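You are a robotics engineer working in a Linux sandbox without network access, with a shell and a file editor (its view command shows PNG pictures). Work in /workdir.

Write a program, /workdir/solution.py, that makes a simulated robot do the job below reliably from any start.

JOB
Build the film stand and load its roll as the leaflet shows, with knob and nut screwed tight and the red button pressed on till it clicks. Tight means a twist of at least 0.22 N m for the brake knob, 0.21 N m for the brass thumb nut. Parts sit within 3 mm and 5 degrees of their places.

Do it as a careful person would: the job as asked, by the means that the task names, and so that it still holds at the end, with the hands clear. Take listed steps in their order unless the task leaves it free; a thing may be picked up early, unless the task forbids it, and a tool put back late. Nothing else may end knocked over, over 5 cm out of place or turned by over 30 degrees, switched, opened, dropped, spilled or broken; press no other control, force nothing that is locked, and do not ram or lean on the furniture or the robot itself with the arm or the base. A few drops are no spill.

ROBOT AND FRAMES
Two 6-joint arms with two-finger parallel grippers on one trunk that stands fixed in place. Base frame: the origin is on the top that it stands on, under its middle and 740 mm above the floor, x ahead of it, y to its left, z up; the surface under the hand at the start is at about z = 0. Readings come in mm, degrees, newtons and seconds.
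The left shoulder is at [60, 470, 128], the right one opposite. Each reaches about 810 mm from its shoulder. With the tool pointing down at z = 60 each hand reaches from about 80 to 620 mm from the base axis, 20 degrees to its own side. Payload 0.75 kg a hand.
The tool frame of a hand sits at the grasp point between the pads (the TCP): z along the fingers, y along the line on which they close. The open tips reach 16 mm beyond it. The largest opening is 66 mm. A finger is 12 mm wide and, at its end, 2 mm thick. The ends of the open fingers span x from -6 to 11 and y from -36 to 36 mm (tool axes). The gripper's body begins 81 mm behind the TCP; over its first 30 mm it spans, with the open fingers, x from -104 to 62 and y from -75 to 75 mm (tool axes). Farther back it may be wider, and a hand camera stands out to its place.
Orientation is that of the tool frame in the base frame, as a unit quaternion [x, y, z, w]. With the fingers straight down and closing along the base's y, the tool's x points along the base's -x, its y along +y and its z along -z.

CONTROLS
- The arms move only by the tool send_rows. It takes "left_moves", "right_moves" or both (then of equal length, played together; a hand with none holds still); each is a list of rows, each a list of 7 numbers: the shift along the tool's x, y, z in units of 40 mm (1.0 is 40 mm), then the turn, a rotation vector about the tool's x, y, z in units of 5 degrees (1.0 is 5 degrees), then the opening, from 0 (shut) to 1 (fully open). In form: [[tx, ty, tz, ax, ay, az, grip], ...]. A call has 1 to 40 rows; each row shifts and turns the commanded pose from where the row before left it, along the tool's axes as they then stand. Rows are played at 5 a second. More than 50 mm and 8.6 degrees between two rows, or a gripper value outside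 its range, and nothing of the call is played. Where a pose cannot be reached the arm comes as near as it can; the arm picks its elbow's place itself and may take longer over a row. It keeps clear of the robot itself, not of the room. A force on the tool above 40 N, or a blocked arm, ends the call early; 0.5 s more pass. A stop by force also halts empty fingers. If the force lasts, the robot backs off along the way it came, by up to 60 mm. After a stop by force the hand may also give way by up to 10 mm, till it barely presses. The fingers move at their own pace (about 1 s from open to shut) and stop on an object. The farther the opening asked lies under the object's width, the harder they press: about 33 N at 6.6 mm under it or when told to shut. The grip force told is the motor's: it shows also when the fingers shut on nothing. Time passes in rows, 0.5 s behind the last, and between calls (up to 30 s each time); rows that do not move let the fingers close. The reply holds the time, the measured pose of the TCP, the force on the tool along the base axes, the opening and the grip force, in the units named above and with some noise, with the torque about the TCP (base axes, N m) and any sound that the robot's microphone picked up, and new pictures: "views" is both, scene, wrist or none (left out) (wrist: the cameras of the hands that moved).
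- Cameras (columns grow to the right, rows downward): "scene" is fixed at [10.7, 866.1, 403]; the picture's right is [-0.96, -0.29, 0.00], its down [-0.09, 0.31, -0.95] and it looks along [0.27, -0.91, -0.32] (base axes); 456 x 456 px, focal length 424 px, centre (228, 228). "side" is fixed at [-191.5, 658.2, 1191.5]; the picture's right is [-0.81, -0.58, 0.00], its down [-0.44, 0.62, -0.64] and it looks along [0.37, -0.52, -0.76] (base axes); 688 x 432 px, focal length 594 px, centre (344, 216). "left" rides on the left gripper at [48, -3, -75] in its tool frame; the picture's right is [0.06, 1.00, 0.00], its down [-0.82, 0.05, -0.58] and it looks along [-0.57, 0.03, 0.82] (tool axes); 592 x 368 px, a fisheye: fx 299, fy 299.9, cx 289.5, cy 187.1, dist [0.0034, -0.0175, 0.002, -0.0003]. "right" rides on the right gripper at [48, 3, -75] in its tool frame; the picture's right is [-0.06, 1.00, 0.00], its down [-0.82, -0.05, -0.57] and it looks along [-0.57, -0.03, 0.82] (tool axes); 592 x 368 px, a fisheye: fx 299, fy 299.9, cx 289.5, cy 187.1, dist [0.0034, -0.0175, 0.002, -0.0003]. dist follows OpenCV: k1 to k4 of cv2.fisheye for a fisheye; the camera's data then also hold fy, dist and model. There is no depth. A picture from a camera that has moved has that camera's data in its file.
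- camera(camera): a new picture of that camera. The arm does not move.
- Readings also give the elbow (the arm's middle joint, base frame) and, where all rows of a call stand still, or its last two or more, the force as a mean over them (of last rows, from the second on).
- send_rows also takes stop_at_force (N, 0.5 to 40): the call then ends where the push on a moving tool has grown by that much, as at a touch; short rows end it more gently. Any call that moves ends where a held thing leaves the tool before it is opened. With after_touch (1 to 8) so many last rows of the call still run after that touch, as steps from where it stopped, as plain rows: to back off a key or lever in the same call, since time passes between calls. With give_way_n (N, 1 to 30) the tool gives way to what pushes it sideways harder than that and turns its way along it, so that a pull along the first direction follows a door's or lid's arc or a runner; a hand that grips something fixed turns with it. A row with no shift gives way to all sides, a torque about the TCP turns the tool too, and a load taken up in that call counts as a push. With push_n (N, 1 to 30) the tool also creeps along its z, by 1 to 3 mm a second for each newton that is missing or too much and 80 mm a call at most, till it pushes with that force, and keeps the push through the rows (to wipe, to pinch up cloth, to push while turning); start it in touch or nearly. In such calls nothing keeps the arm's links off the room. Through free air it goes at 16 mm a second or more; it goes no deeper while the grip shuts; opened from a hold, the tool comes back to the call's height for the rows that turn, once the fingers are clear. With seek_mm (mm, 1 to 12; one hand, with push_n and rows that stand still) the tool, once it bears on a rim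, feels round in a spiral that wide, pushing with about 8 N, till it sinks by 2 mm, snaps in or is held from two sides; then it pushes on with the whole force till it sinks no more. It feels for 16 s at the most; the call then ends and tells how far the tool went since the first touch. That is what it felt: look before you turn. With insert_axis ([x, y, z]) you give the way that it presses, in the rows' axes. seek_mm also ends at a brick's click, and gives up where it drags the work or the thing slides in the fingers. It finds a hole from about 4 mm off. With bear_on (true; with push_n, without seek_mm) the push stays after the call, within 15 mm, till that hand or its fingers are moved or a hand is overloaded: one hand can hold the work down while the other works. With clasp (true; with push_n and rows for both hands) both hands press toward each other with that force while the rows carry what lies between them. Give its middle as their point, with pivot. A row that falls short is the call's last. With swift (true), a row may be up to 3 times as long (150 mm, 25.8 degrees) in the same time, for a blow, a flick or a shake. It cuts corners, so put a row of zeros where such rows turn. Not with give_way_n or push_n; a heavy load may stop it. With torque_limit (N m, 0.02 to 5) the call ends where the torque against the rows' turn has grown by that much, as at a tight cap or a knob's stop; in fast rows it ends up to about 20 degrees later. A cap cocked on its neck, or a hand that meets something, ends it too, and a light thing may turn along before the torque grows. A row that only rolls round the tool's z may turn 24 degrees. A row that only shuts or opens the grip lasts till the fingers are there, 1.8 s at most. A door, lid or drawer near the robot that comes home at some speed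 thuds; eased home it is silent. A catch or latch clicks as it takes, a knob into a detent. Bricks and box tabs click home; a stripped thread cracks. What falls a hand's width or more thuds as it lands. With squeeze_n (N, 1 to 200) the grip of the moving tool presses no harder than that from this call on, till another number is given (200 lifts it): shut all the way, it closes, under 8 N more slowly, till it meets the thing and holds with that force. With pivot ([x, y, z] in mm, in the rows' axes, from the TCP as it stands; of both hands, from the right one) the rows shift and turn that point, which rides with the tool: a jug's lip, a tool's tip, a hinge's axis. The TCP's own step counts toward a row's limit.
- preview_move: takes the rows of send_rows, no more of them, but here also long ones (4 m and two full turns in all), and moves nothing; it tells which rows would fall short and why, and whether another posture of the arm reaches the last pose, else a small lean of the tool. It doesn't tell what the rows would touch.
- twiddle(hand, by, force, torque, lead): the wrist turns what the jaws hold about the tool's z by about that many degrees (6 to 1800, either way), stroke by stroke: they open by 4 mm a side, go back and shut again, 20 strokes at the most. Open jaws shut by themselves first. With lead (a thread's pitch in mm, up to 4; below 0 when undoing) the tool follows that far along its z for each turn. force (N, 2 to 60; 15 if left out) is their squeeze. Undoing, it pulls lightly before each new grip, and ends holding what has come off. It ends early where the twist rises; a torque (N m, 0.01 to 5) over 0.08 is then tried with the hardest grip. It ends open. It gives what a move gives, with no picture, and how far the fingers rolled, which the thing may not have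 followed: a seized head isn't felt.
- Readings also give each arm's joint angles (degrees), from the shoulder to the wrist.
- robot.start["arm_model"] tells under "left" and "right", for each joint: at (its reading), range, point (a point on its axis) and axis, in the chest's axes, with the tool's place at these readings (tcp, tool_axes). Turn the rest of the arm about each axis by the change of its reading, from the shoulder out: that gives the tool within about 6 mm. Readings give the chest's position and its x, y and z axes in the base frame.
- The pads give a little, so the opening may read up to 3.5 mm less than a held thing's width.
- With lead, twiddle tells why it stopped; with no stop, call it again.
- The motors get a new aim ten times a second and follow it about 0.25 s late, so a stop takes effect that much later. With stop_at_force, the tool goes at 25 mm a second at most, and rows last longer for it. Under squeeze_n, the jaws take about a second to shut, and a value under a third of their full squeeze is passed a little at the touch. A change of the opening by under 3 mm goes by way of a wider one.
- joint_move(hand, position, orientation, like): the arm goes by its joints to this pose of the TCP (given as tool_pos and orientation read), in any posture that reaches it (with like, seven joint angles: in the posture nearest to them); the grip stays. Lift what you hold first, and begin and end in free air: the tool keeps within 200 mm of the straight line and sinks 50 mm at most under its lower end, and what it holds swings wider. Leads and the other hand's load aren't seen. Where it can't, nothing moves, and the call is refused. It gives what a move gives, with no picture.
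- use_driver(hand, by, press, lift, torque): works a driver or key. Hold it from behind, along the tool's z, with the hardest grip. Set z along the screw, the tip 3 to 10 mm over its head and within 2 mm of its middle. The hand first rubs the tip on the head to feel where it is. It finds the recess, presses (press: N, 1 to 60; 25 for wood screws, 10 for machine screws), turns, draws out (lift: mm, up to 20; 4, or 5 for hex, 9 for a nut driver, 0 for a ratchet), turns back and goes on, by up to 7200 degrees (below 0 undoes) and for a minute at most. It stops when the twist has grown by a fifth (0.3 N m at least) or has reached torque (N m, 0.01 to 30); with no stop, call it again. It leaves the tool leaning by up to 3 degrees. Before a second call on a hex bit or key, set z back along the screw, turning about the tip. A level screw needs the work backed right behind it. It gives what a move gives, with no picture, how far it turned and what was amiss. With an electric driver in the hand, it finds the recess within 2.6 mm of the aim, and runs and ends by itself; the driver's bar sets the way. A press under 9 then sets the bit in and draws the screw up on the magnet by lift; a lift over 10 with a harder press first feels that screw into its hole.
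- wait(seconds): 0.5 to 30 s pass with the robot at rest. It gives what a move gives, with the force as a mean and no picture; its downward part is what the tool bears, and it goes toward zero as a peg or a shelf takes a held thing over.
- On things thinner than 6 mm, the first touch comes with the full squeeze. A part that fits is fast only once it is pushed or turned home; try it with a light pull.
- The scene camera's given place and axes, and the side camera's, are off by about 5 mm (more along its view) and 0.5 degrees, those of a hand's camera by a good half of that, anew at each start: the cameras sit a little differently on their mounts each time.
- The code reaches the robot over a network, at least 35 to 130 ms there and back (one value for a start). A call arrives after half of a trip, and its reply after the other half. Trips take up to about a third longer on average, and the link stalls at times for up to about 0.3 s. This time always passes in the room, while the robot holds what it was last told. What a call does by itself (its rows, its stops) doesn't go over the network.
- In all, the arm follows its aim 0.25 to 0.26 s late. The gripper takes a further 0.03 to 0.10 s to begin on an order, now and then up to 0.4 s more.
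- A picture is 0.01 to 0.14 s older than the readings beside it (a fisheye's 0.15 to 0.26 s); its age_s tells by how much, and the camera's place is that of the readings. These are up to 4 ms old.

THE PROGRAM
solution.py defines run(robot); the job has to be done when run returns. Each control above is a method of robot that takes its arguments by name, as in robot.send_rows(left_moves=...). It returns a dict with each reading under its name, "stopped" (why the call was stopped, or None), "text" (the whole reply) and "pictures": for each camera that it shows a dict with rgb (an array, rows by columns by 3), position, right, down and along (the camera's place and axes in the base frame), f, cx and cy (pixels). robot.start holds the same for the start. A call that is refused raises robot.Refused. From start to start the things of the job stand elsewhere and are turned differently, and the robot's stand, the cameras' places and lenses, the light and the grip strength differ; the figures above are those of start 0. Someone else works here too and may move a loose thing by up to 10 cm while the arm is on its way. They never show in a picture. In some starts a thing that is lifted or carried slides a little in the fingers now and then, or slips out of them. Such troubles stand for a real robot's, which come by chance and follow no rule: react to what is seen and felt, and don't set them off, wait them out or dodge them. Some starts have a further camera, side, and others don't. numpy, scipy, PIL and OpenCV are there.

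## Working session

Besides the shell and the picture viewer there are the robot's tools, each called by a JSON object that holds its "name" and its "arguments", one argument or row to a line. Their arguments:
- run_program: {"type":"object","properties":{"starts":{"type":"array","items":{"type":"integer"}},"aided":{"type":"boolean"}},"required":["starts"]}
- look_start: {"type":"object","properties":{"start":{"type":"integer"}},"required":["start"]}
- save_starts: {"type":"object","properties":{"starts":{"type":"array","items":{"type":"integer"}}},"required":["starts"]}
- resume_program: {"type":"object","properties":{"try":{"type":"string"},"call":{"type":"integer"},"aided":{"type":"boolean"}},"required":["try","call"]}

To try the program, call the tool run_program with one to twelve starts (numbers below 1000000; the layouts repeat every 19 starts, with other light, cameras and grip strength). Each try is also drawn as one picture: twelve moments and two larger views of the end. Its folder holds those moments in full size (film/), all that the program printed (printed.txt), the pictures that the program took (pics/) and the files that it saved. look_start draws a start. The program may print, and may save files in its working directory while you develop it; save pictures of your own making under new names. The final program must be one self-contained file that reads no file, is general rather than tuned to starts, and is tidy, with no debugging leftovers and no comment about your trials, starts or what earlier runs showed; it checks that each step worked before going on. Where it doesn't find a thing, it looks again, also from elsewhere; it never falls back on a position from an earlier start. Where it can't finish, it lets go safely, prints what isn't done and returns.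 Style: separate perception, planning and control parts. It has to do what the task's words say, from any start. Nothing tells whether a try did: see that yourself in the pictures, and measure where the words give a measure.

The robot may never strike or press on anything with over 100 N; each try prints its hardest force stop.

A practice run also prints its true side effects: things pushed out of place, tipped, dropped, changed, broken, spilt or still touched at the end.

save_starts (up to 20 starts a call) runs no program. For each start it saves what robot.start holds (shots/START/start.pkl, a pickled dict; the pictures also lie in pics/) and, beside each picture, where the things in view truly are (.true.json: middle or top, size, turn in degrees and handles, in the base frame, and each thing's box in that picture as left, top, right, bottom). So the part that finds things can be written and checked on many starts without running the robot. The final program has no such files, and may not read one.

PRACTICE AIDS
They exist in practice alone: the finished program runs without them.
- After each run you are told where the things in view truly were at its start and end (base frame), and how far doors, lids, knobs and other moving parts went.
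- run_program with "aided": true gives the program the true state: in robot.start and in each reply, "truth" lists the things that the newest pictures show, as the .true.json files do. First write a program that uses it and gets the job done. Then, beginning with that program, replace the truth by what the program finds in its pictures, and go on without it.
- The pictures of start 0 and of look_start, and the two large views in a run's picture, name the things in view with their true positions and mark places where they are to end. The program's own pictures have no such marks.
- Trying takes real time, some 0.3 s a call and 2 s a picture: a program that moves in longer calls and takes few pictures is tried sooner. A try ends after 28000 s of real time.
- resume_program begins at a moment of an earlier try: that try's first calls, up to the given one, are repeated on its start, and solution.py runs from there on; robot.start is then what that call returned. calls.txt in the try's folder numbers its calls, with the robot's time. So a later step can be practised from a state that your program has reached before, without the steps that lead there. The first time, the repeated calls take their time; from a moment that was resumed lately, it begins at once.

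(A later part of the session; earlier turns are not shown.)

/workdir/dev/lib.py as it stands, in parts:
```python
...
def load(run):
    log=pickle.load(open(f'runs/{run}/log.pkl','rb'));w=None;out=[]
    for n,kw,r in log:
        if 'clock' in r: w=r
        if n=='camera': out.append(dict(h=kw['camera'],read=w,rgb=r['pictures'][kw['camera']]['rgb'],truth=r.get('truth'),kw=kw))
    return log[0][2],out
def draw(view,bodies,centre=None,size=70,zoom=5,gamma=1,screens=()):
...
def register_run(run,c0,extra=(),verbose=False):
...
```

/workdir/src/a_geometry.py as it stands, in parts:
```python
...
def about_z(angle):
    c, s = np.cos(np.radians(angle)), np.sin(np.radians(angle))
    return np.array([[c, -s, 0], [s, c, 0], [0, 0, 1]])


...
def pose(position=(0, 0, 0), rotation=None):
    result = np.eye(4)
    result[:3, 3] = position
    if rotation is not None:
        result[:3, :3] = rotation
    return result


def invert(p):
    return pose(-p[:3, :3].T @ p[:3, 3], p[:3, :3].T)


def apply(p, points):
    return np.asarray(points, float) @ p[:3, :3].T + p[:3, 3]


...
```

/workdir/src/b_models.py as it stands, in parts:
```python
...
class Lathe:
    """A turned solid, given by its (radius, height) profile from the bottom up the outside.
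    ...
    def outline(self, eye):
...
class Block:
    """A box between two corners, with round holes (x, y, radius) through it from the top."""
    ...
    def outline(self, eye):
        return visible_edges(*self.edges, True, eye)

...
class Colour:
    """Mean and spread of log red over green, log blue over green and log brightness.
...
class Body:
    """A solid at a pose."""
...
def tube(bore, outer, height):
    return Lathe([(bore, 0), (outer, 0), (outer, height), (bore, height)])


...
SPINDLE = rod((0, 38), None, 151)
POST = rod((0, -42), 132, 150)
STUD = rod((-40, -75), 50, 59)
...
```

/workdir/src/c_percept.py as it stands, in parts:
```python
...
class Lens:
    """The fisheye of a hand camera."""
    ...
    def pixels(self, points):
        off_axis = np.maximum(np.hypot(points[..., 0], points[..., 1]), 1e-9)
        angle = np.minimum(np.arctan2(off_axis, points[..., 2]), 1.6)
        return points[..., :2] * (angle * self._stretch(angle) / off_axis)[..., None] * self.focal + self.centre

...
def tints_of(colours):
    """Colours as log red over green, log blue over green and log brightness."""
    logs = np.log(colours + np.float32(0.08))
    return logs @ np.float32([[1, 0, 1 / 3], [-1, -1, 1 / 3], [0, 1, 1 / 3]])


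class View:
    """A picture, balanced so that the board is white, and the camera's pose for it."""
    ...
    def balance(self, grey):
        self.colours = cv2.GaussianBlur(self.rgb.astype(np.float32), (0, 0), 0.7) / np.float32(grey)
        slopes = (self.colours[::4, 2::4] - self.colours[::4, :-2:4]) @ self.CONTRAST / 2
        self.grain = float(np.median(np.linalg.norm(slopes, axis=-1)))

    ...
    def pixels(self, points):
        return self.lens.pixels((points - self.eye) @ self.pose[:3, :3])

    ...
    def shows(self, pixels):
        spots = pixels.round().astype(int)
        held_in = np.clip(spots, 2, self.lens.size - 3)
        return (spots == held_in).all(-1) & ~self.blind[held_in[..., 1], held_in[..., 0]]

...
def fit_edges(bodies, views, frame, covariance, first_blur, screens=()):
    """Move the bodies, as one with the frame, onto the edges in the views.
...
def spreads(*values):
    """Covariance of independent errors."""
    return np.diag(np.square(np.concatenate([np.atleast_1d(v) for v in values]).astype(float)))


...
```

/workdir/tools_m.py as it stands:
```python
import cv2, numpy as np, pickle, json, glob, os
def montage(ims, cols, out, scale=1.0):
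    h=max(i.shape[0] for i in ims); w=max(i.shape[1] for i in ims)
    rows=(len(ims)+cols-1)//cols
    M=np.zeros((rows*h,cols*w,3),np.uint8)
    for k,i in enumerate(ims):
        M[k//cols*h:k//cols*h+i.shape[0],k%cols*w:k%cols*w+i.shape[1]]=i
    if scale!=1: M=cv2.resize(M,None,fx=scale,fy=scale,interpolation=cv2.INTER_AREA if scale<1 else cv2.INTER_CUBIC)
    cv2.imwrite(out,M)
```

View /workdir/tmp/a.png

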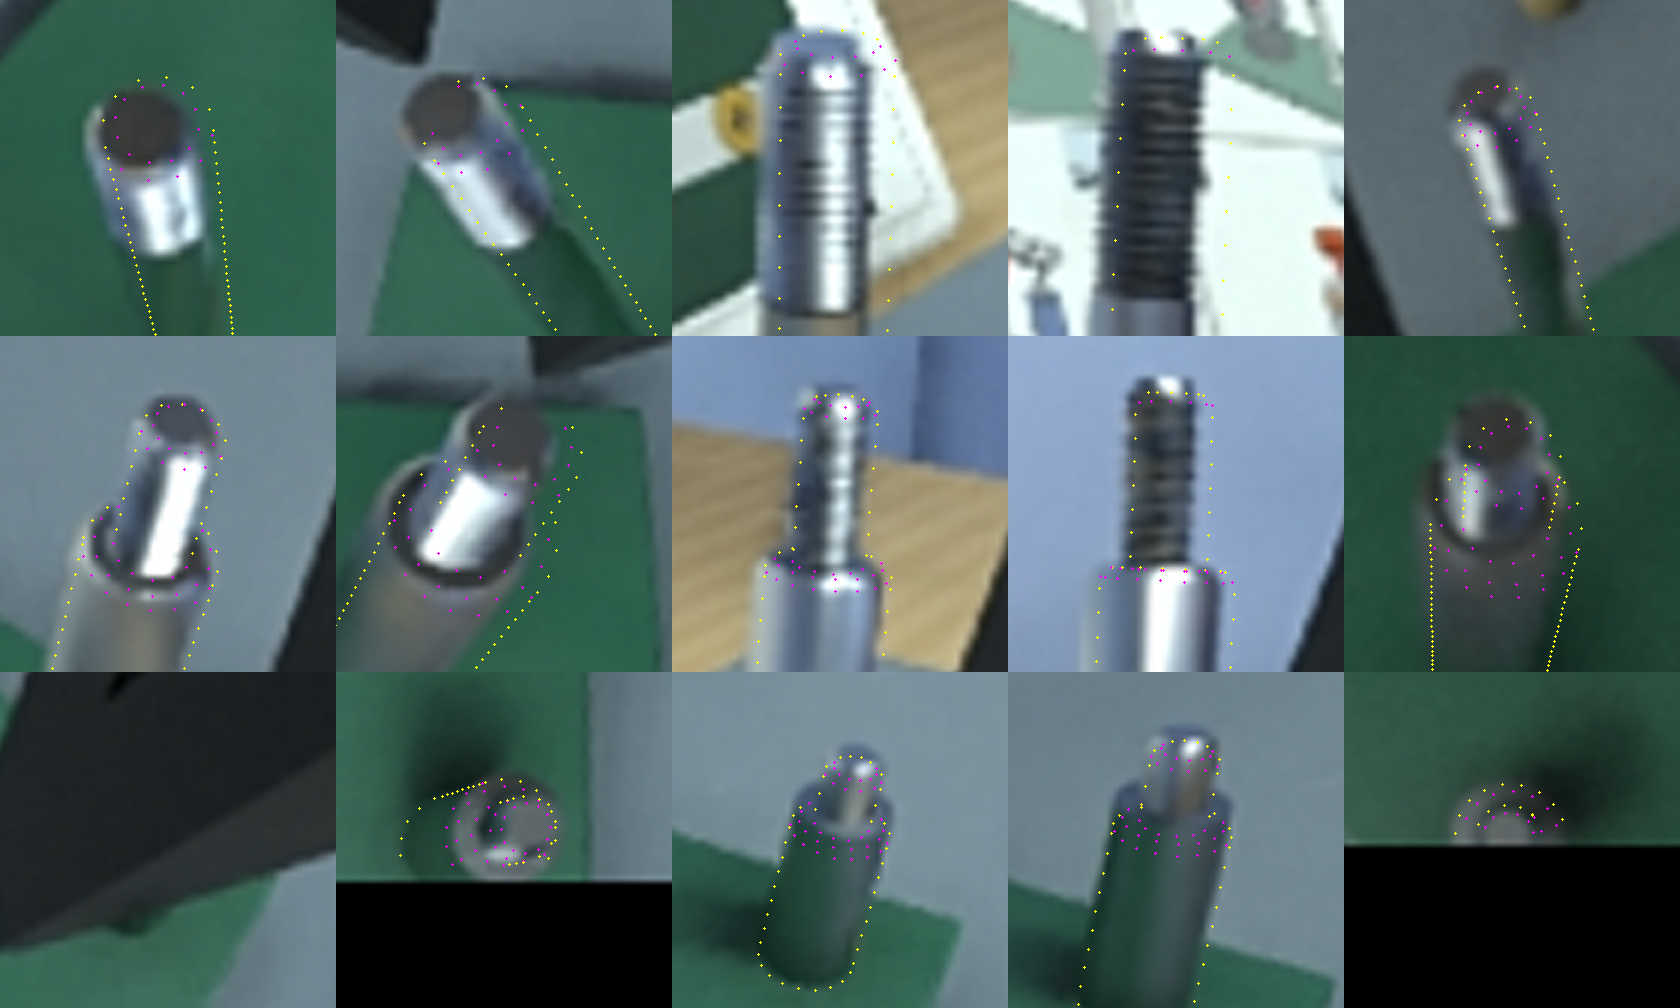

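```bash
cd /workdir && sed -i 's/^SPINDLE = .*/SPINDLE = rod((0, 40), None, 151.2)/; s/^POST = .*/POST = rod((0, -40), 133, 151.2)/; s/^STUD = .*/STUD = rod((-40, -75), 52.5, 61.5)/' src/b_models.py && cat > tmp/t5.py <<'E'
exec(open('dev/lib.py').read())
O=register_run('004_start6',(303,0));V=[]
for o in O: v=o['view'];v.pose=invert(o['S'])@v.pose;V.append(v)
ims=[]
for v in [V[i] for i in (0,1,2,3,4)]:
    for L,c in ((SPINDLE,(0,40,142)),(POST,(0,-40,139)),(STUD,(-40,-75,50))): ims.append(draw(v,[Body(L,np.eye(4))],c,size=56,zoom=6))
ims=[ims[i+3*j] for i in range(3) for j in range(5)]
O=register_run('005_start3',(353,0));k=0
for o in O[::5]:
    v=o['view'];v.pose=invert(o['S'])@v.pose;c=np.array([45,165,20.])
    if v.shows(v.pixels(c)) and k<5: k+=1;ims.append(draw(v,[Body(Lathe([(0,12),(5,12),(5,26),(0,26)],at=(45,165)),np.eye(4))],c,size=56,zoom=6))
montage(ims,5,'tmp/a.png',.8)
E
python3 tmp/t5.py
```

```text
(no output)
```

View /workdir/tmp/a.png

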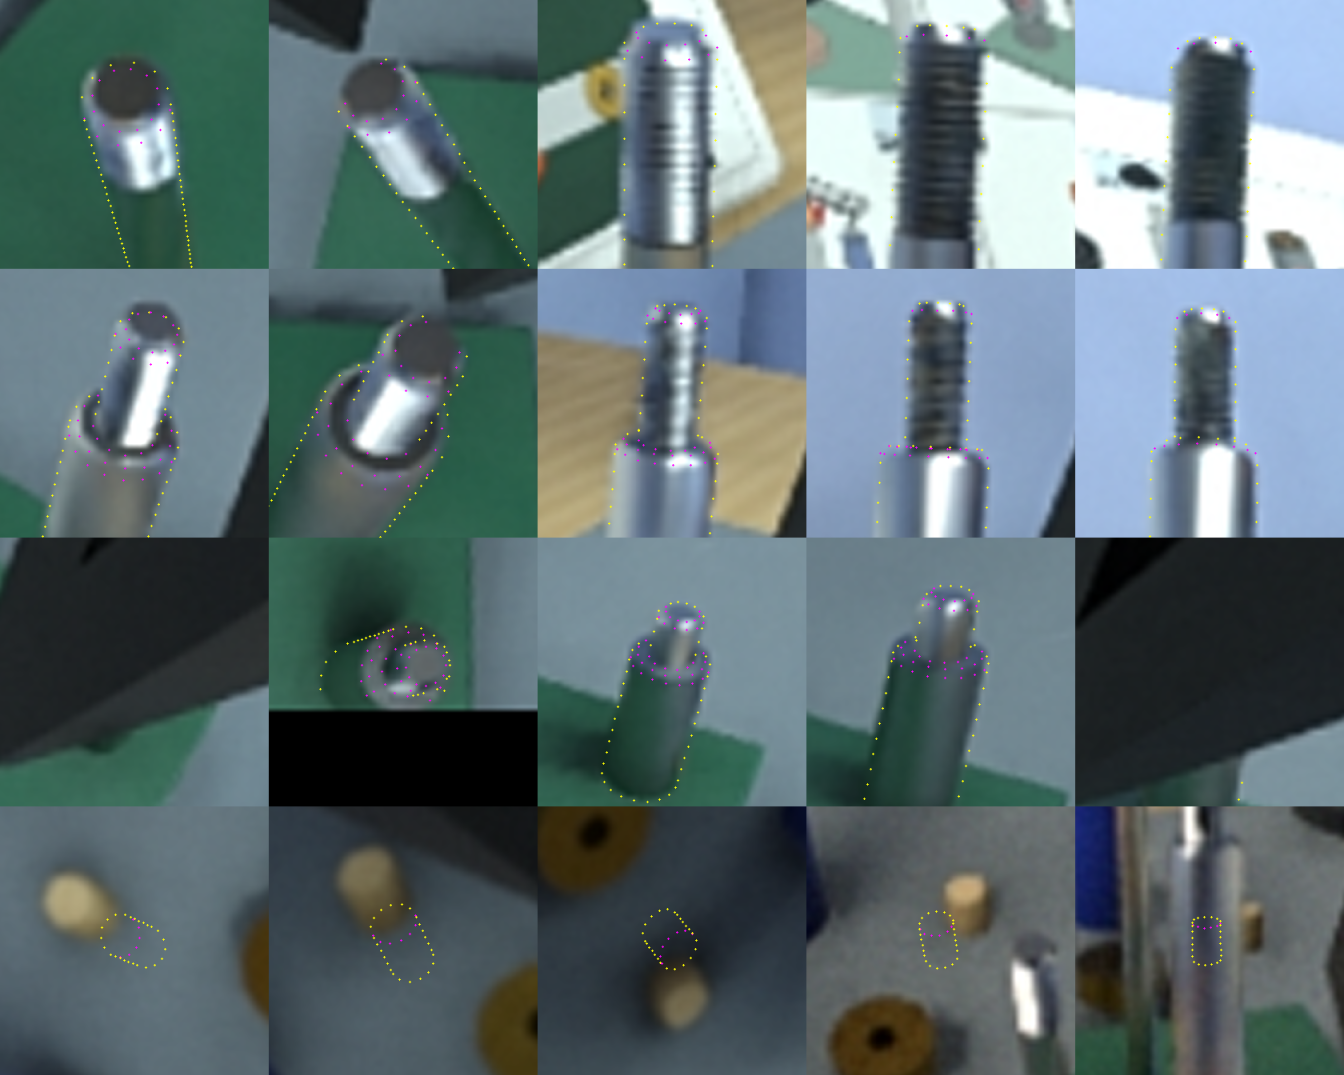

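```bash
cd /workdir && cat > tmp/t6.py <<'E'
exec(open('dev/lib.py').read())
D={}
for s in (0,2,11,13,16,18):
    st,obs=load(f'006_start{s}');T={t['name']:t for t in st['truth']}
    for o in obs: T.update({t['name']:t for t in o['truth']})
    O=register_run(f'006_start{s}',T['film stand base']['centre'][:2]);print(s,[round(o['fit'].support,1) for o in O])
    f=fit_edges([Body(Lathe([(0,12),(6,12),(6,26),(0,26)],at=(55,160)),O[0]['S'],Colour((.24,-.35,.3),(.1,.15,.5)))],[o['view'] for o in O[:10]],O[0]['S']@pose((55,160,20)),spreads([10,10,1],[.01]*3),12);print(' peg',(invert(O[0]['S'])@f.pose)[:3,3],f.support)
    for o in O: o['view'].colours=None;o['view'].lens=O[0]['view'].lens
    D[s]=O
pickle.dump({s:[dict(h=o['h'],rgb=o['rgb'],pose=o['view'].pose,tool=o['tool'],blind=np.packbits(o['view'].blind),S=o['S'],truth=o['truth'],part=o['kw'].get('part'),support=o['fit'].support,grey=None) for o in O] for s,O in D.items()},open('tmp/reg6.pkl','wb'))
E
python3 tmp/t6.py
```

```text
0 [0.8, 0.8, 0.8, 0.9, 0.9, 0.8, 0.7, 0.8, 0.9, 0.9, 0.9, 0.9, 0.9, 0.9, 0.8, 0.7, 0.6, 0.6, 0.8, 0.8, 0.8, 0.6, 0.6, 0.8, 0.9, 0.7, 1.0, 0.9]
 peg [ 59.93 169.86  20.14] 0.6757629814664263
2 [0.9, 0.9, 0.9, 1.0, 1.0, 0.9, 0.9, 0.9, 0.9, 1.0, 0.9, 0.9, 0.8, 0.9, 0.6, 0.8, 0.7, 1.0, 1.0, 0.9, 0.8, 0.9, 0.6, 0.8, 0.8, 0.9, 0.8, 0.8, 0.8]
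 peg [ 59.68 170.14  20.59] 0.687853445749558
11 [0.9, 0.8, 0.9, 0.9, 1.0, 0.9, 0.9, 1.0, 1.0, 1.0, 0.8, 0.8, 0.9, 0.9, 0.9, 0.9, 0.8, 0.8, 1.0, 0.6, 0.9, 0.7, 1.0, 0.8, 0.8, 0.7, 0.6]
 peg [ 59.59 169.16  20.61] 0.6380543996976638
13 [0.9, 0.9, 0.9, 1.0, 1.0, 0.9, 0.9, 0.9, 1.0, 1.0, 1.0, 0.9, 0.0, 0.8, 0.9, 0.9, 0.9, 0.8, 0.9, 0.8, 0.7, 0.8, 0.7, 0.8, 0.9, 1.0, 0.9, 0.9]
 peg [ 59.58 169.74  20.32] 0.6582933694853064
16 [0.9, 0.9, 0.9, 0.9, 1.0, 0.9, 0.9, 0.9, 0.9, 0.8, 0.8, 0.6, 0.9, 0.9, 0.7, 0.9, 1.0, 1.0, 1.0, 0.8, 0.5, 0.7, 0.7, 0.9, 1.0, 0.7, 0.9, 0.8]
 peg [ 59.75 169.49  20.59] 0.6375095424605604
18 [0.8, 0.8, 0.8, 0.9, 0.9, 0.8, 0.7, 0.8, 0.9, 0.9, 0.9, 0.8, 0.4, 0.7, 0.8, 0.7, 0.8, 0.9, 0.8, 0.9, 0.8, 0.7, 0.7, 0.4, 0.9, 0.8, 0.6, 0.8, 0.7]
 peg [ 59.89 169.4   20.61] 0.6720479291879508
```

```bash
cd /workdir && cat > tmp/shapes.py <<'E'
exec(open('dev/lib.py').read())
D=pickle.load(open('tmp/reg6.pkl','rb'));st=pickle.load(open('shots/0/start.pkl','rb'));lens=Lens(st['pictures']['left'])
def mk(o):
    blind=np.unpackbits(o['blind']).reshape(368,592)>0;v=View(lens,o['rgb'],(100,110,120),o['pose'],blind)
    g=np.mgrid[-160:121:5,-320:321:5,12:13].reshape(3,-1).T;g=g[(abs(g[:,0])>80)|(abs(g[:,1])>115)];u=v.pixels(apply(o['S'],g));u=u[v.shows(u)].round().astype(int)
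    return v,(np.median(o['rgb'][u[:,1],u[:,0]],0) if len(u)>300 else None)
for s,O in D.items():
    for o in O: o['view'],o['grey']=mk(o)
    for h in HANDS:
        g=np.median([o['grey'] for o in [o for o in O if o['h']==h][:4] if o['grey'] is not None],0)
        for o in O:
            if o['h']==h: o['view'].balance(g)
SH={'brake disc':(tube(4.5,22,8),8),'collar':(tube(7.5,12,16),16),
 'lower core plug':(Lathe([(4.5,0),(28,0),(28,8),(18,8),(18,19),(15,23),(4.5,23)]),23),
 'bundling film roll':(Lathe([(19,0),(22,0),(22,2.5),(29,2.5),(29,77.5),(22,77.5),(22,80),(19,80)]),80),
 'upper core plug':(Lathe([(4.5,0),(15,0),(18,4),(18,15),(28,15),(28,25),(4.5,25)]),25),
 'guide roller':(tube(7.5,14,88),88),'bridge bar':(Block((-14,-58,0),(14,58,10),holes=[(0,40,4.5),(0,-40,4.5)]),10),
 'brake knob':(Lathe([(4,0),(10,0),(10,8),(21,8),(21,22),(0,22)],groove=5,lobed_from=15),22),
 'brass thumb nut':(Lathe([(4,0),(8,0),(8,5),(15,5),(15,16),(4,16)]),16),
 'film catch button':(Lathe([(4,0),(11,0),(11,14),(8,17),(0,17)]),17)}
exec(open('tmp/shapes_over.py').read())
def fits(name,flat=True):
    L,H=SH[name];out=[]
    for s,O in D.items():
        for o in O:
            if o['part']!=name: continue
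            t=[t for t in o['truth'] if t['name']==name]
            if not t or (flat and t[0]['tilt']): continue
            t=t[0];best=None
            for yaw in ((0,20,40) if 'knob' in name else (t['yaw']+90,)):
                fr=pose(t['centre'],about_z(yaw));b=Body(L,fr@pose((0,0,-H/2)))
                f=fit_edges([b],[o['view']],fr,spreads([1.5,1.5,.7],[.3,.3,15 if 'knob' in name else 2]),5)
                if not best or f.support>best.support: best=f
            out.append((o['view'],Body(L,best.pose@pose((0,0,-H/2))),best,t))
    return out
if __name__=='__main__':
    ims=[]
    for name in sys.argv[1:]:
        name=[n for n in SH if name in n][0];F=fits(name);F.sort(key=lambda f:np.linalg.norm(f[0].eye-f[2].pose[:3,3]));print(name,[(round(f[2].support,2),(f[2].pose[:3,3]-f[3]['centre']).round(1).tolist()) for f in F])
        row=[]
        for v,b,f,t in F[:8:2][:2]+F[1:8:2][-2:]:
            size=int(max(t['size'])*1.35*300/np.linalg.norm(v.eye-f.pose[:3,3]));im=draw(v,[b],f.pose[:3,3],size=size,zoom=max(2,420//size+1),gamma=.55 if 'lower' in name else .8);row.append(cv2.resize(im,(420,420),interpolation=cv2.INTER_AREA))
        ims+=(row+[row[0]*0]*4)[:4]
    montage(ims,4,'tmp/a.png')
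E
echo "" > tmp/shapes_over.py; python3 tmp/shapes.py disc collar lower
```

```text
brake disc [(1.0, [0.1, 0.2, 0.3]), (0.96, [-0.1, -0.5, 0.1]), (0.98, [-1.7, 4.7, 1.8]), (0.99, [-0.9, 4.8, 1.9]), (0.96, [-0.1, -1.6, 0.2]), (1.0, [-0.7, -1.0, 0.1])]
collar [(0.9, [0.6, 0.9, 0.4]), (0.95, [0.6, -0.3, 0.0]), (0.95, [0.6, 0.1, 0.3]), (0.96, [-0.0, -0.3, 0.1]), (0.99, [0.4, -0.3, 0.2]), (0.94, [0.3, -0.0, 0.4]), (0.93, [-0.4, -0.5, 0.3]), (0.93, [0.4, 0.1, 0.2]), (0.94, [-0.5, -0.0, 0.1]), (0.88, [-0.5, 0.4, 0.3]), (0.93, [0.1, 0.0, 0.1]), (0.92, [1.0, 0.2, 0.4])]
lower core plug [(0.76, [-0.3, 0.2, 0.8]), (0.8, [0.3, -0.1, 0.6]), (0.73, [0.3, 0.1, 1.0]), (0.74, [-0.4, -0.1, 1.2]), (0.74, [-0.8, 0.0, 1.0]), (0.75, [-0.4, 1.3, -0.3]), (0.7, [-0.5, -0.0, 0.4]), (0.75, [-0.3, 0.1, 0.3]), (0.6, [-0.3, 0.0, 0.4]), (0.73, [-0.7, -0.2, 0.5]), (0.77, [-0.8, -0.4, 0.1]), (0.8, [-0.1, 0.2, -0.1])]
```

View /workdir/tmp/a.png

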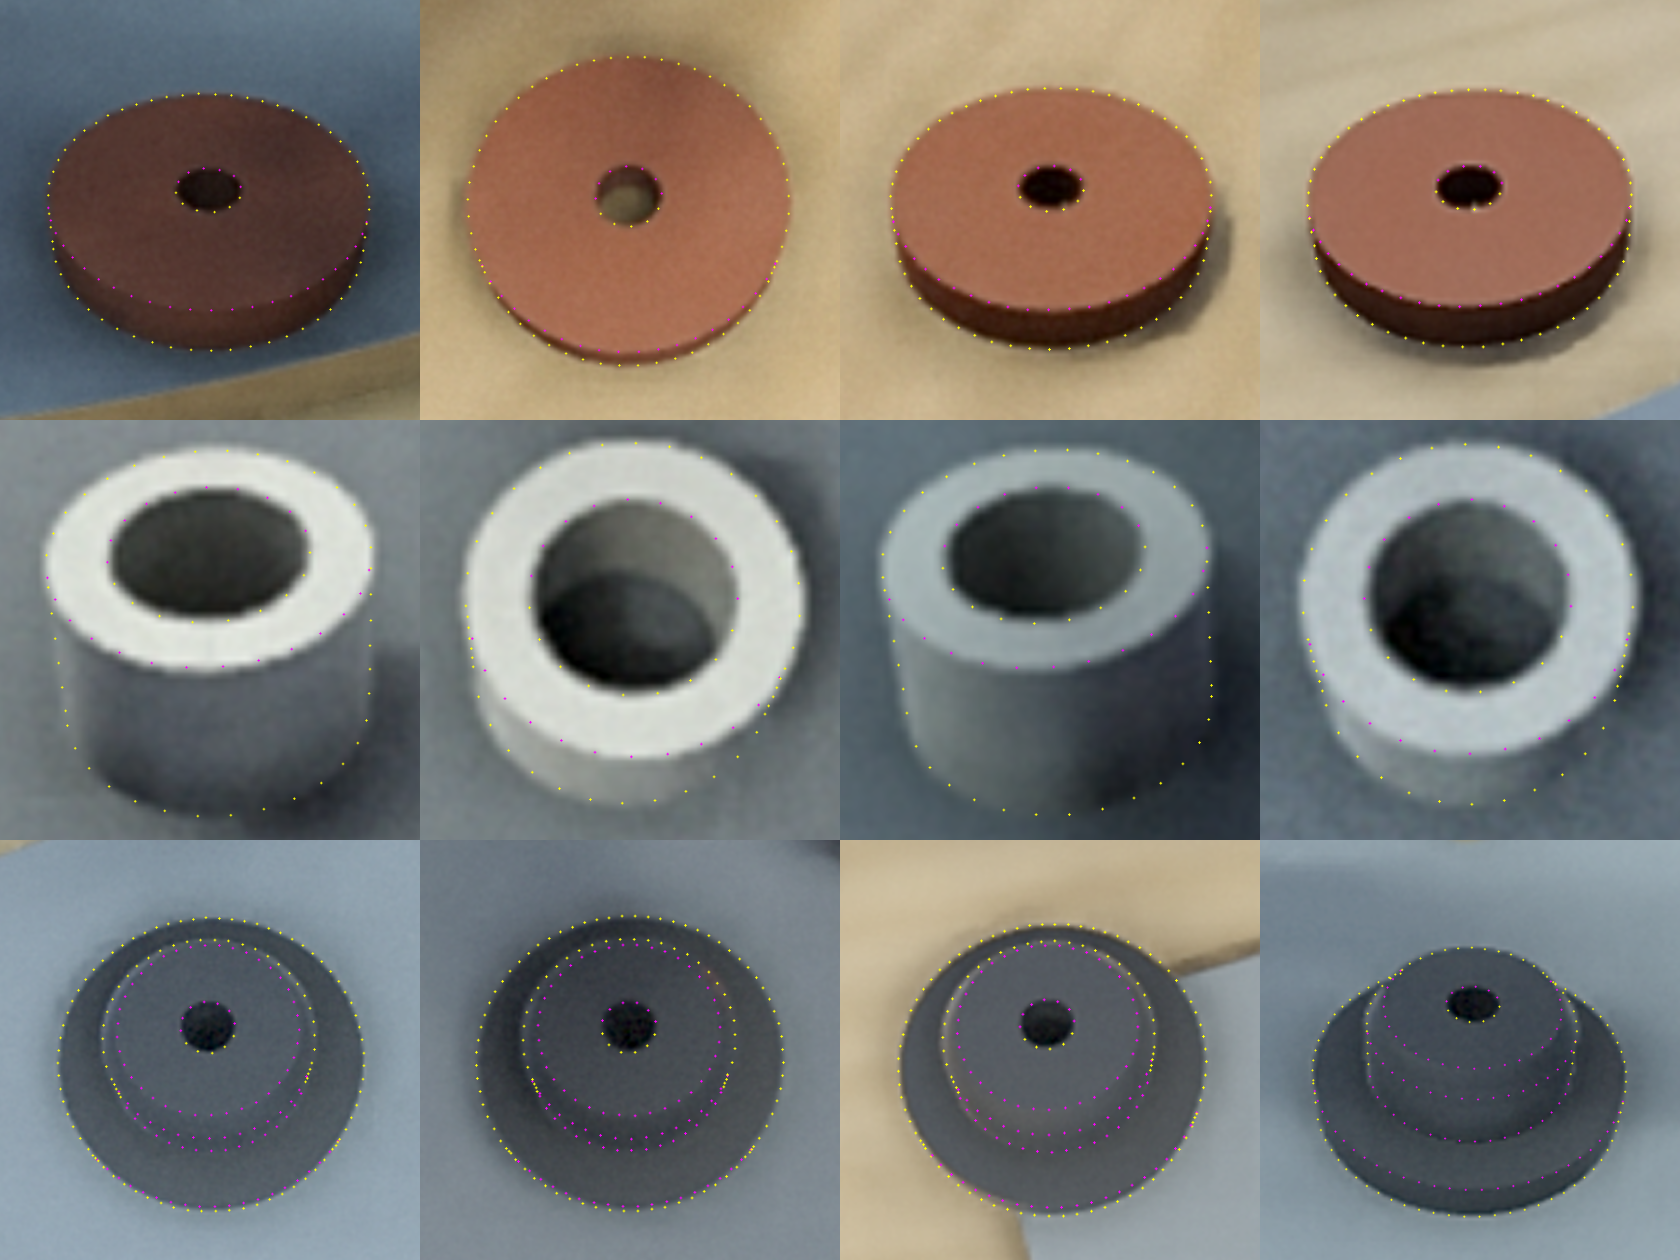

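```bash
cd /workdir && python3 tmp/shapes.py bundling upper roller bar | cut -c1-330 && cp tmp/a.png tmp/b.png && python3 tmp/shapes.py knob nut button | cut -c1-330
```

```text
bundling film roll [(0.92, [-0.3, -0.6, 2.5]), (0.96, [0.4, -0.2, 0.5]), (0.98, [0.1, -0.4, 0.6]), (0.93, [0.3, -0.3, 0.8]), (0.95, [0.1, -0.4, 0.5]), (1.0, [-0.4, 0.5, 2.8]), (0.97, [0.3, -0.1, 0.9]), (0.98, [0.2, -0.1, 0.8]), (0.92, [0.3, -0.1, 0.8]), (0.98, [-0.1, 0.2, 0.6])]
upper core plug [(0.95, [0.2, -0.3, 0.5]), (0.88, [-0.3, -0.2, 1.2]), (0.87, [-0.1, -0.2, 0.1]), (0.98, [0.3, -0.1, -0.5]), (0.99, [0.5, -1.0, 0.9]), (0.97, [0.6, -0.3, 0.5])]
guide roller [(0.99, [1.1, 0.3, -0.3]), (0.95, [0.5, -1.3, -0.1]), (0.97, [0.5, 0.7, -0.1]), (0.99, [0.2, 0.5, 0.2]), (0.97, [0.6, 0.7, -0.2]), (0.97, [0.2, 0.1, -0.2]), (0.98, [0.1, -0.1, -0.0])]
bridge bar [(0.94, [0.2, -1.2, 0.5]), (0.85, [-0.4, -0.0, 0.7]), (0.86, [-0.0, -0.3, -0.0]), (1.0, [-0.0, -0.9, 0.6]), (0.97, [0.1, -0.1, 0.4]), (0.88, [0.5, -0.5, -1.2]), (0.85, [-0.4, -0.0, 0.6]), (0.91, [-0.6, -0.5, 0.9]), (0.86, [-1.3, -1.1, -1.6])]
brake knob [(0.54, [-1.0, 0.4, 0.4]), (0.49, [-1.0, 0.8, 0.9]), (0.52, [0.5, 1.0, 0.4]), (0.47, [-1.5, -0.1, 0.5]), (0.45, [-1.9, 0.4, 1.0]), (0.52, [-0.7, -1.2, 0.5])]
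brass thumb nut [(0.94, [0.9, -0.3, -1.1]), (0.94, [0.8, 0.7, -0.8]), (0.96, [0.1, 1.0, -0.6]), (0.95, [1.0, 0.8, -0.7]), (0.94, [-0.3, 0.8, -0.0]), (0.9, [0.2, -0.1, -0.7]), (0.97, [-0.9, -1.4, -0.3]), (0.82, [0.3, 0.1, -0.8]), (0.92, [0.4, 0.0, -0.8]), (0.96, [0.5, 1.4, -0.7])]
film catch button [(0.84, [-0.2, 0.2, -0.2]), (0.82, [0.1, 0.2, -0.2]), (0.71, [0.2, 0.2, -0.1]), (0.7, [-0.1, 0.3, -0.2]), (0.71, [0.3, -0.6, -0.0]), (0.71, [0.0, 0.0, -0.2]), (0.7, [0.0, -0.4, 0.0]), (0.83, [-0.0, -0.2, -0.5]), (0.84, [0.1, -0.3, -0.4]), (0.79, [0.1, 0.2, -0.3]), (0.82, [0.2, 0.3, -0.3])]
```

View /workdir/tmp/b.png

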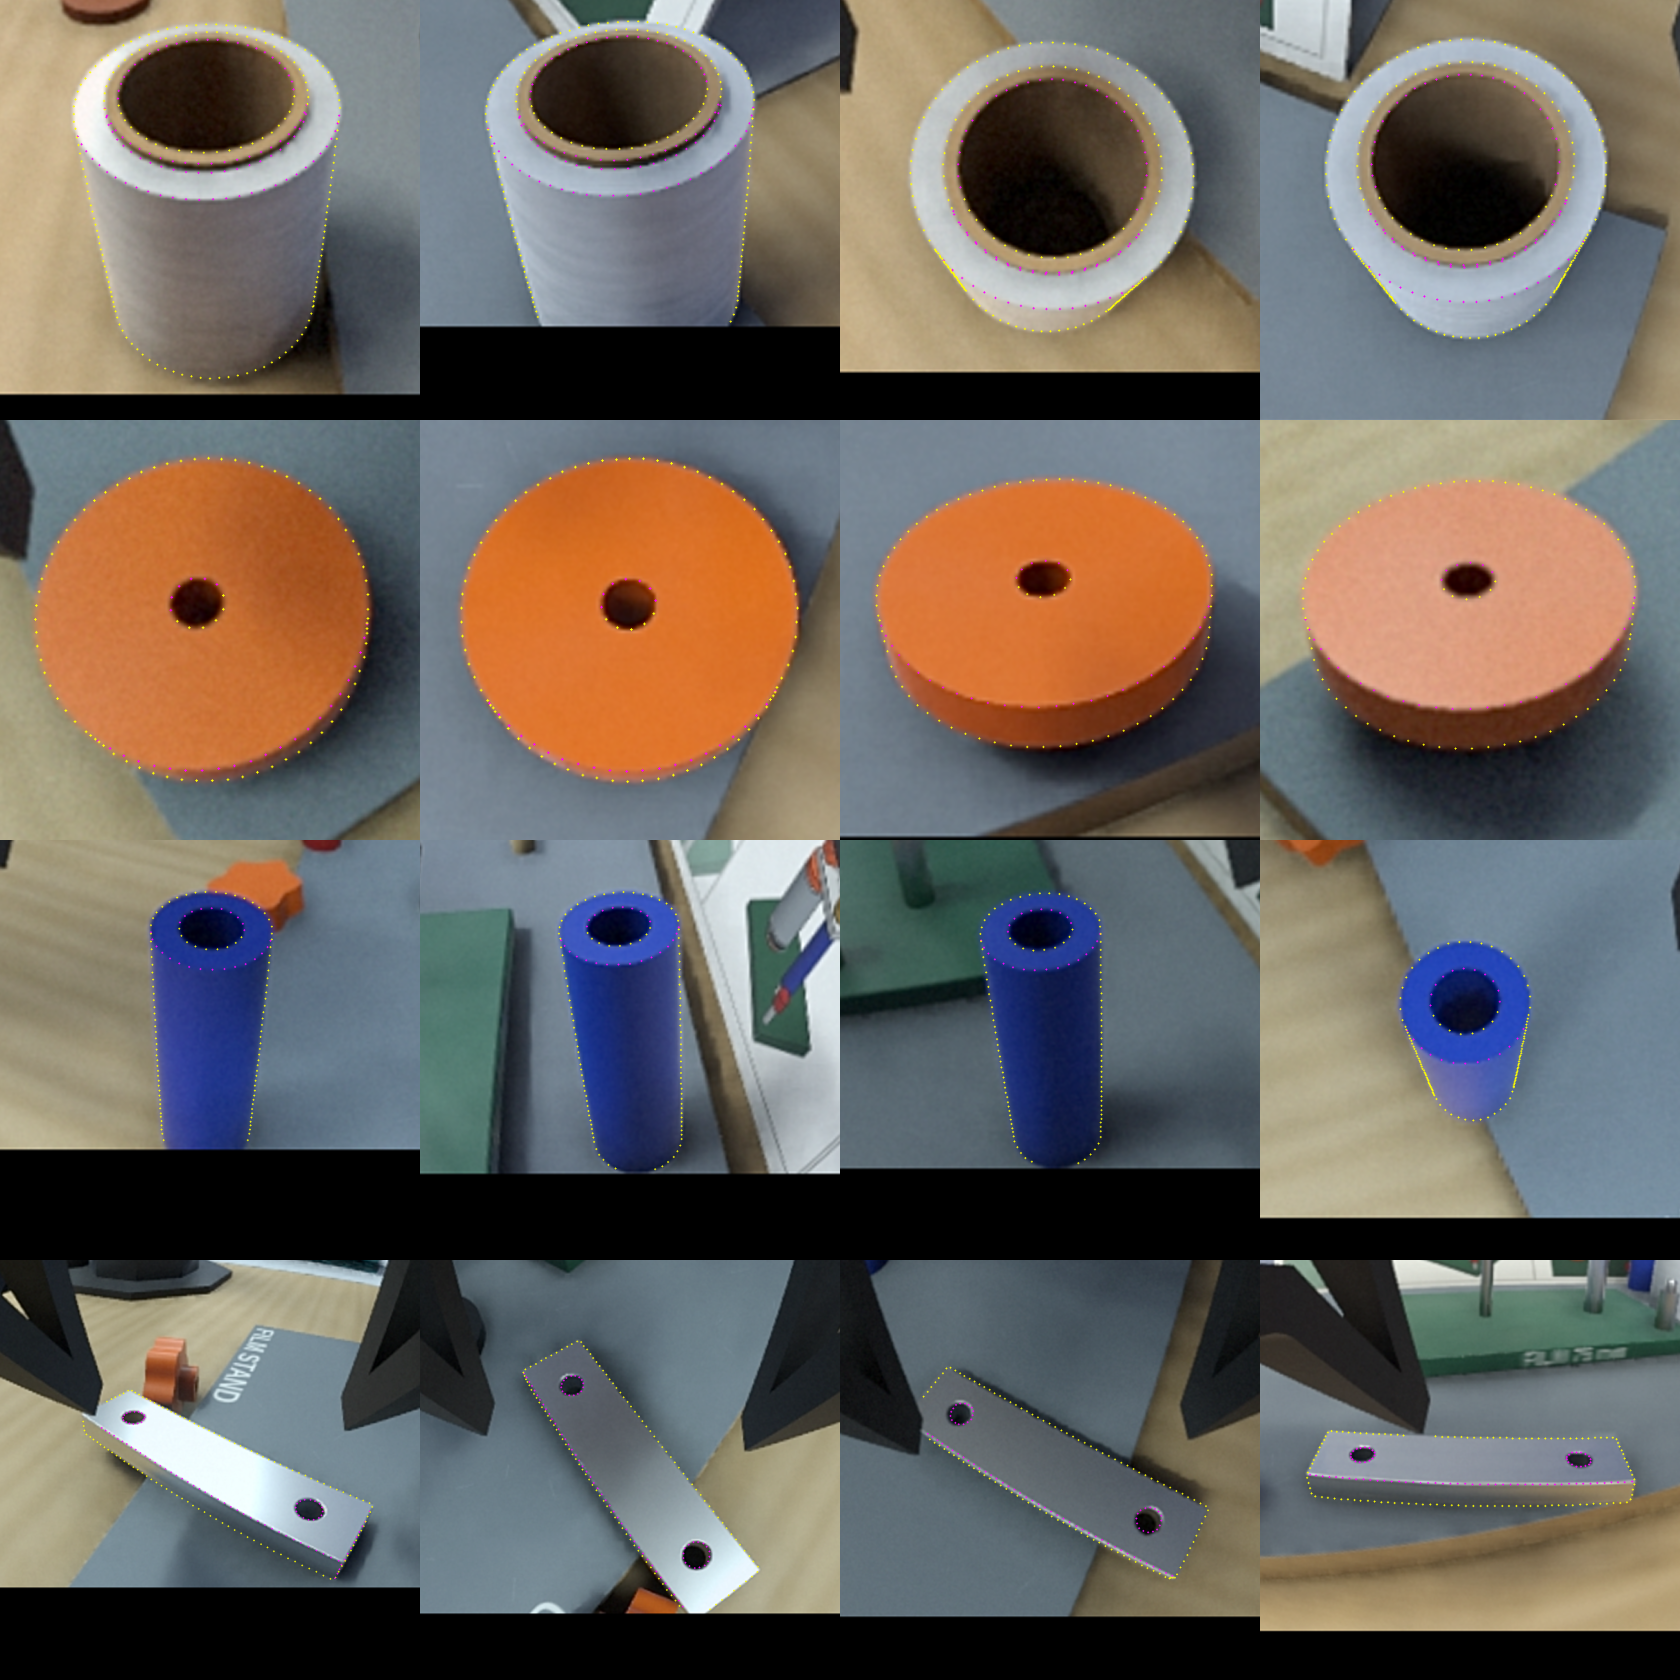

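View /workdir/tmp/a.png

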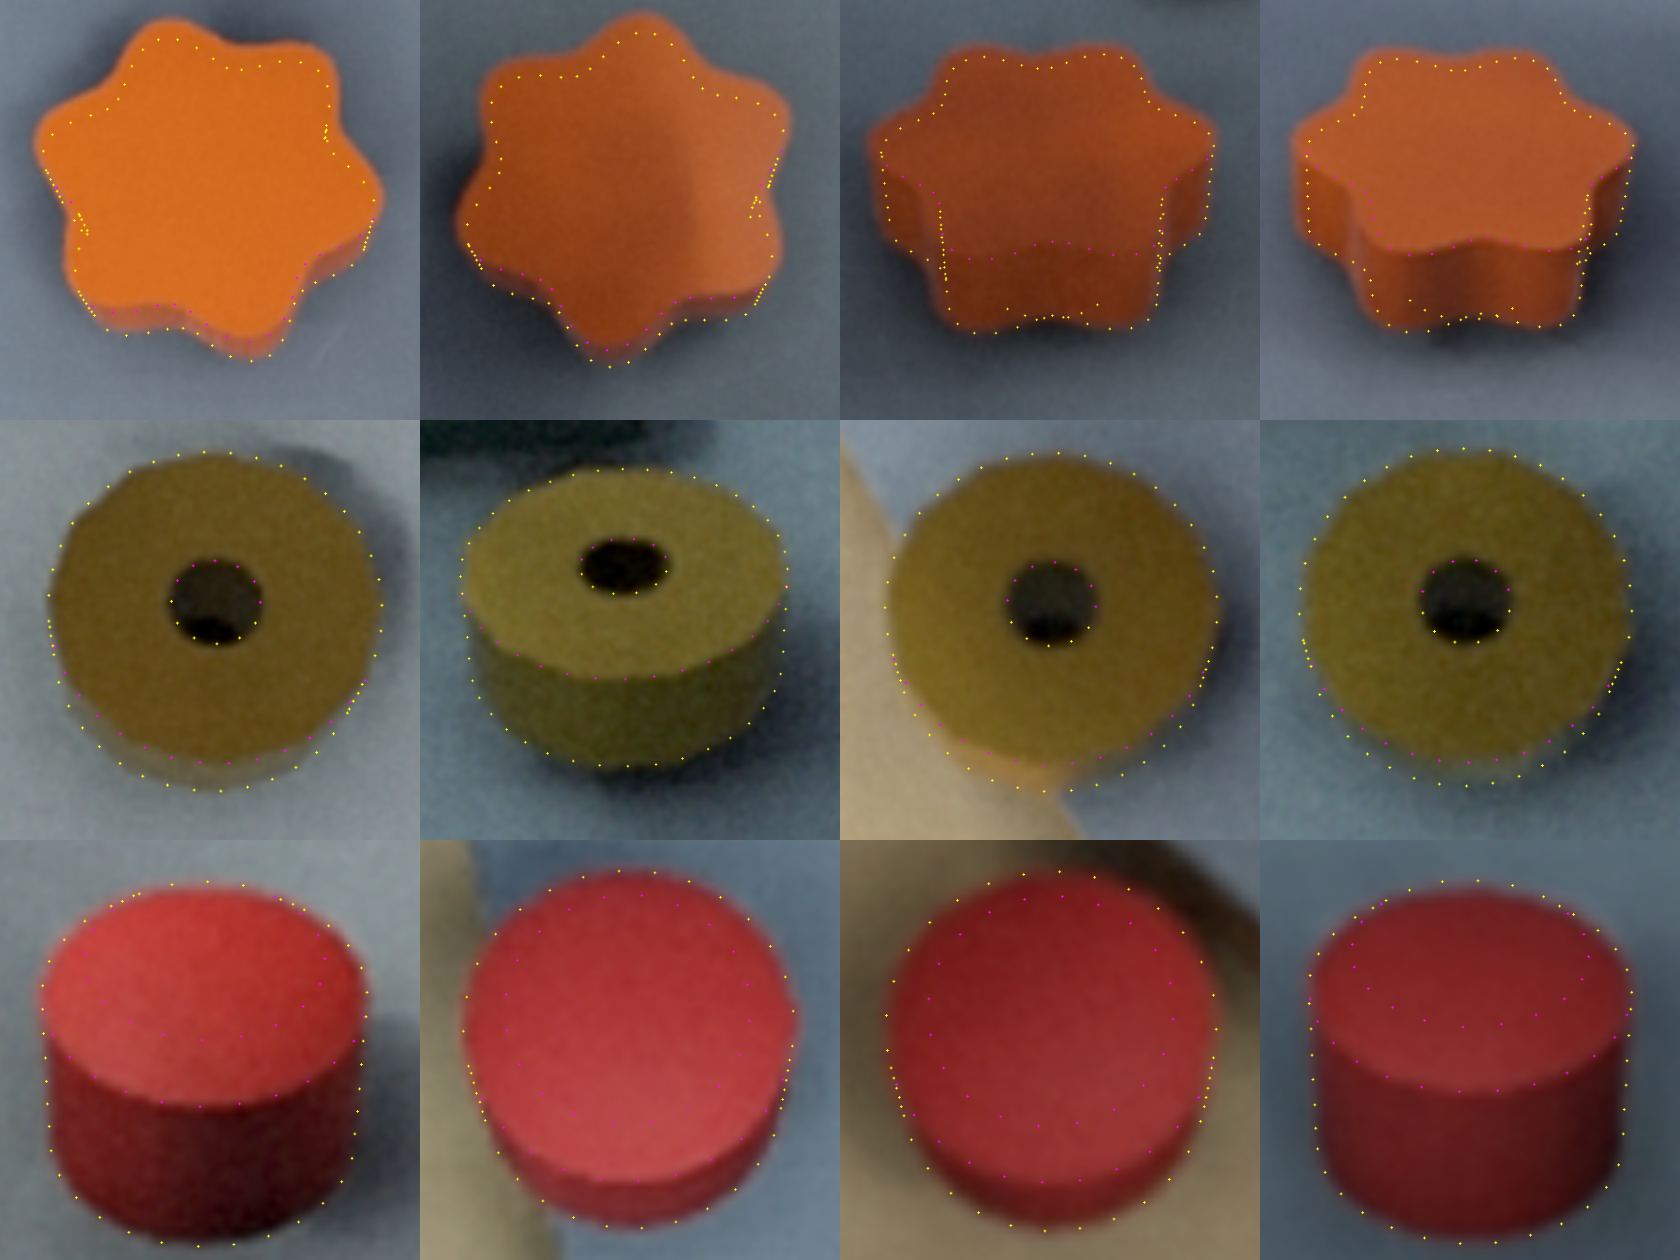

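```bash
cd /workdir && cat > tmp/shapefit.py <<'E'
__name__='x';exec(open('tmp/shapes.py').read())
P={'brake disc':(lambda a,b:tube(a,b,8),[4.5,22]),'collar':(lambda a,b:tube(a,b,16),[7.5,12]),
 'lower core plug':(lambda a,f,r,z,t,R:Lathe([(a,0),(R,0),(R,f),(r,f),(r,z),(t,23),(a,23)]),[4.5,8,18,19,15,28]),
 'bundling film roll':(lambda a,b,c,d:Lathe([(a,0),(b,0),(b,d),(c,d),(c,80-d),(b,80-d),(b,80),(a,80)]),[19,22,29,2.5]),
 'upper core plug':(lambda a,f,R:Lathe([(a,0),(15,0),(18,4),(18,f),(R,f),(R,25),(a,25)]),[4.5,15,28]),
 'guide roller':(lambda a,b:tube(a,b,88),[7.5,14]),
 'bridge bar':(lambda a,b,c,d:Block((-a,-b,0),(a,b,10),holes=[(0,c,d),(0,-c,d)]),[14,58,40,4.5]),
 'brake knob':(lambda R,g,z:Lathe([(4,0),(10,0),(10,z),(R,z),(R,22),(0,22)],groove=g,lobed_from=15),[22.5,5,8]),
 'brass thumb nut':(lambda a,R,z:Lathe([(a,0),(8,0),(8,z),(R,z),(R,16),(a,16)]),[4.2,14.8,5]),
 'film catch button':(lambda R,z:Lathe([(4,0),(R,0),(R,z),(8,z+(17-z)*.48),(4,z+(17-z)*.87),(0,17)]),[11,14])}
for name,(mkp,x) in P.items():
    H=SH[name][1];SH[name]=(mkp(*x),H);F=[f for f in fits(name) if f[2].support>.4];x=np.array(x,float)
    def score(x):
        L=mkp(*x);return np.mean([fit_edges([Body(L,b.pose)],[v],f.pose,spreads([1,1,.25],[.1,.1,1]),.8).support for v,b,f,t in F])
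    for d in (.6,.3,.15):
        for k in range(len(x)):
            for it in range(3):
                e=np.eye(len(x))[k]*d;s=[score(x+j*e) for j in (-1,0,1)];j=int(np.argmax(s))-1;x=x+j*e
                if j==0: break
    print(name,x,round(s[1],2))
    T=[]
    for v,b,f,t in F:
        e=b.outline(v.eye);e=e[e.silhouette];e=e[v.shows(v.pixels(e.points))];u=v.pixels(e.points);hull=cv2.convexHull(u.round().astype(np.int32));m=np.zeros((368,592),np.uint8);cv2.fillConvexPoly(m,hull,1);m=cv2.erode(m,np.ones((5,5)))>0
        if 'knob' in name: m=cv2.erode(m.astype(np.uint8),np.ones((13,13)))>0
        T.append(tints_of(v.colours[m&~v.blind]))
    print('    pct5/25/50/75/95',np.percentile(np.concatenate([t[::len(t)//300+1] for t in T]),[5,25,50,75,95],0).T.round(2).tolist())
E
time python3 tmp/shapefit.py
```

```text
brake disc [ 4.5  22.15] 0.98
    pct5/25/50/75/95 [[0.54, 0.57, 0.6, 0.63, 0.66], [-0.38, -0.36, -0.34, -0.29, -0.21], [-1.37, -0.68, -0.21, -0.16, -0.09]]
collar [ 7.5 12. ] 0.94
    pct5/25/50/75/95 [[-0.02, 0.03, 0.06, 0.09, 0.18], [-0.22, -0.1, -0.09, -0.07, 0.03], [-1.33, -0.61, 0.01, 0.56, 0.67]]
lower core plug [ 4.5   8.   18.75 18.7  15.45 28.3 ] 0.81
    pct5/25/50/75/95 [[-0.05, -0.02, 0.0, 0.02, 0.09], [-0.05, 0.01, 0.03, 0.06, 0.1], [-1.6, -1.27, -1.09, -0.92, -0.8]]
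bundling film roll [18.85 22.   28.7   2.2 ] 0.96
    pct5/25/50/75/95 [[0.0, 0.05, 0.13, 0.31, 0.46], [-0.41, -0.34, -0.07, -0.03, 0.06], [-2.25, -0.89, -0.08, 0.34, 0.56]]
upper core plug [ 4.2  15.15 28.  ] 0.94
    pct5/25/50/75/95 [[0.6, 0.7, 0.85, 0.88, 0.98], [-1.27, -1.09, -0.91, -0.48, -0.32], [-0.93, -0.23, -0.13, 0.13, 0.32]]
guide roller [ 7.5 14. ] 0.97
    pct5/25/50/75/95 [[-0.53, -0.41, -0.31, -0.17, -0.03], [0.52, 0.79, 0.91, 0.98, 1.06], [-1.82, -0.95, -0.69, -0.46, -0.23]]
bridge bar [13.85 58.3  40.3   4.65] 0.92
    pct5/25/50/75/95 [[-0.02, 0.05, 0.08, 0.1, 0.18], [-0.12, -0.06, -0.03, 0.01, 0.09], [-0.58, -0.08, 0.12, 0.55, 1.09]]
brake knob [22.35  3.95  8.3 ] 0.96
    pct5/25/50/75/95 [[0.89, 0.92, 0.98, 1.01, 1.05], [-1.38, -1.32, -0.88, -0.79, -0.74], [-0.81, -0.5, -0.36, -0.26, -0.2]]
brass thumb nut [ 4.2  14.65  5.  ] 0.95
    pct5/25/50/75/95 [[0.18, 0.28, 0.35, 0.38, 0.44], [-1.18, -1.08, -0.98, -0.89, -0.42], [-1.51, -0.95, -0.77, -0.56, 0.25]]
film catch button [11.   14.15] 0.98
    pct5/25/50/75/95 [[1.17, 1.31, 1.4, 1.47, 1.53], [-0.16, -0.12, -0.11, -0.07, -0.01], [-1.49, -0.92, -0.69, -0.5, -0.3]]
real	0m7.618s
user	0m7.457s
sys	0m0.354s
```

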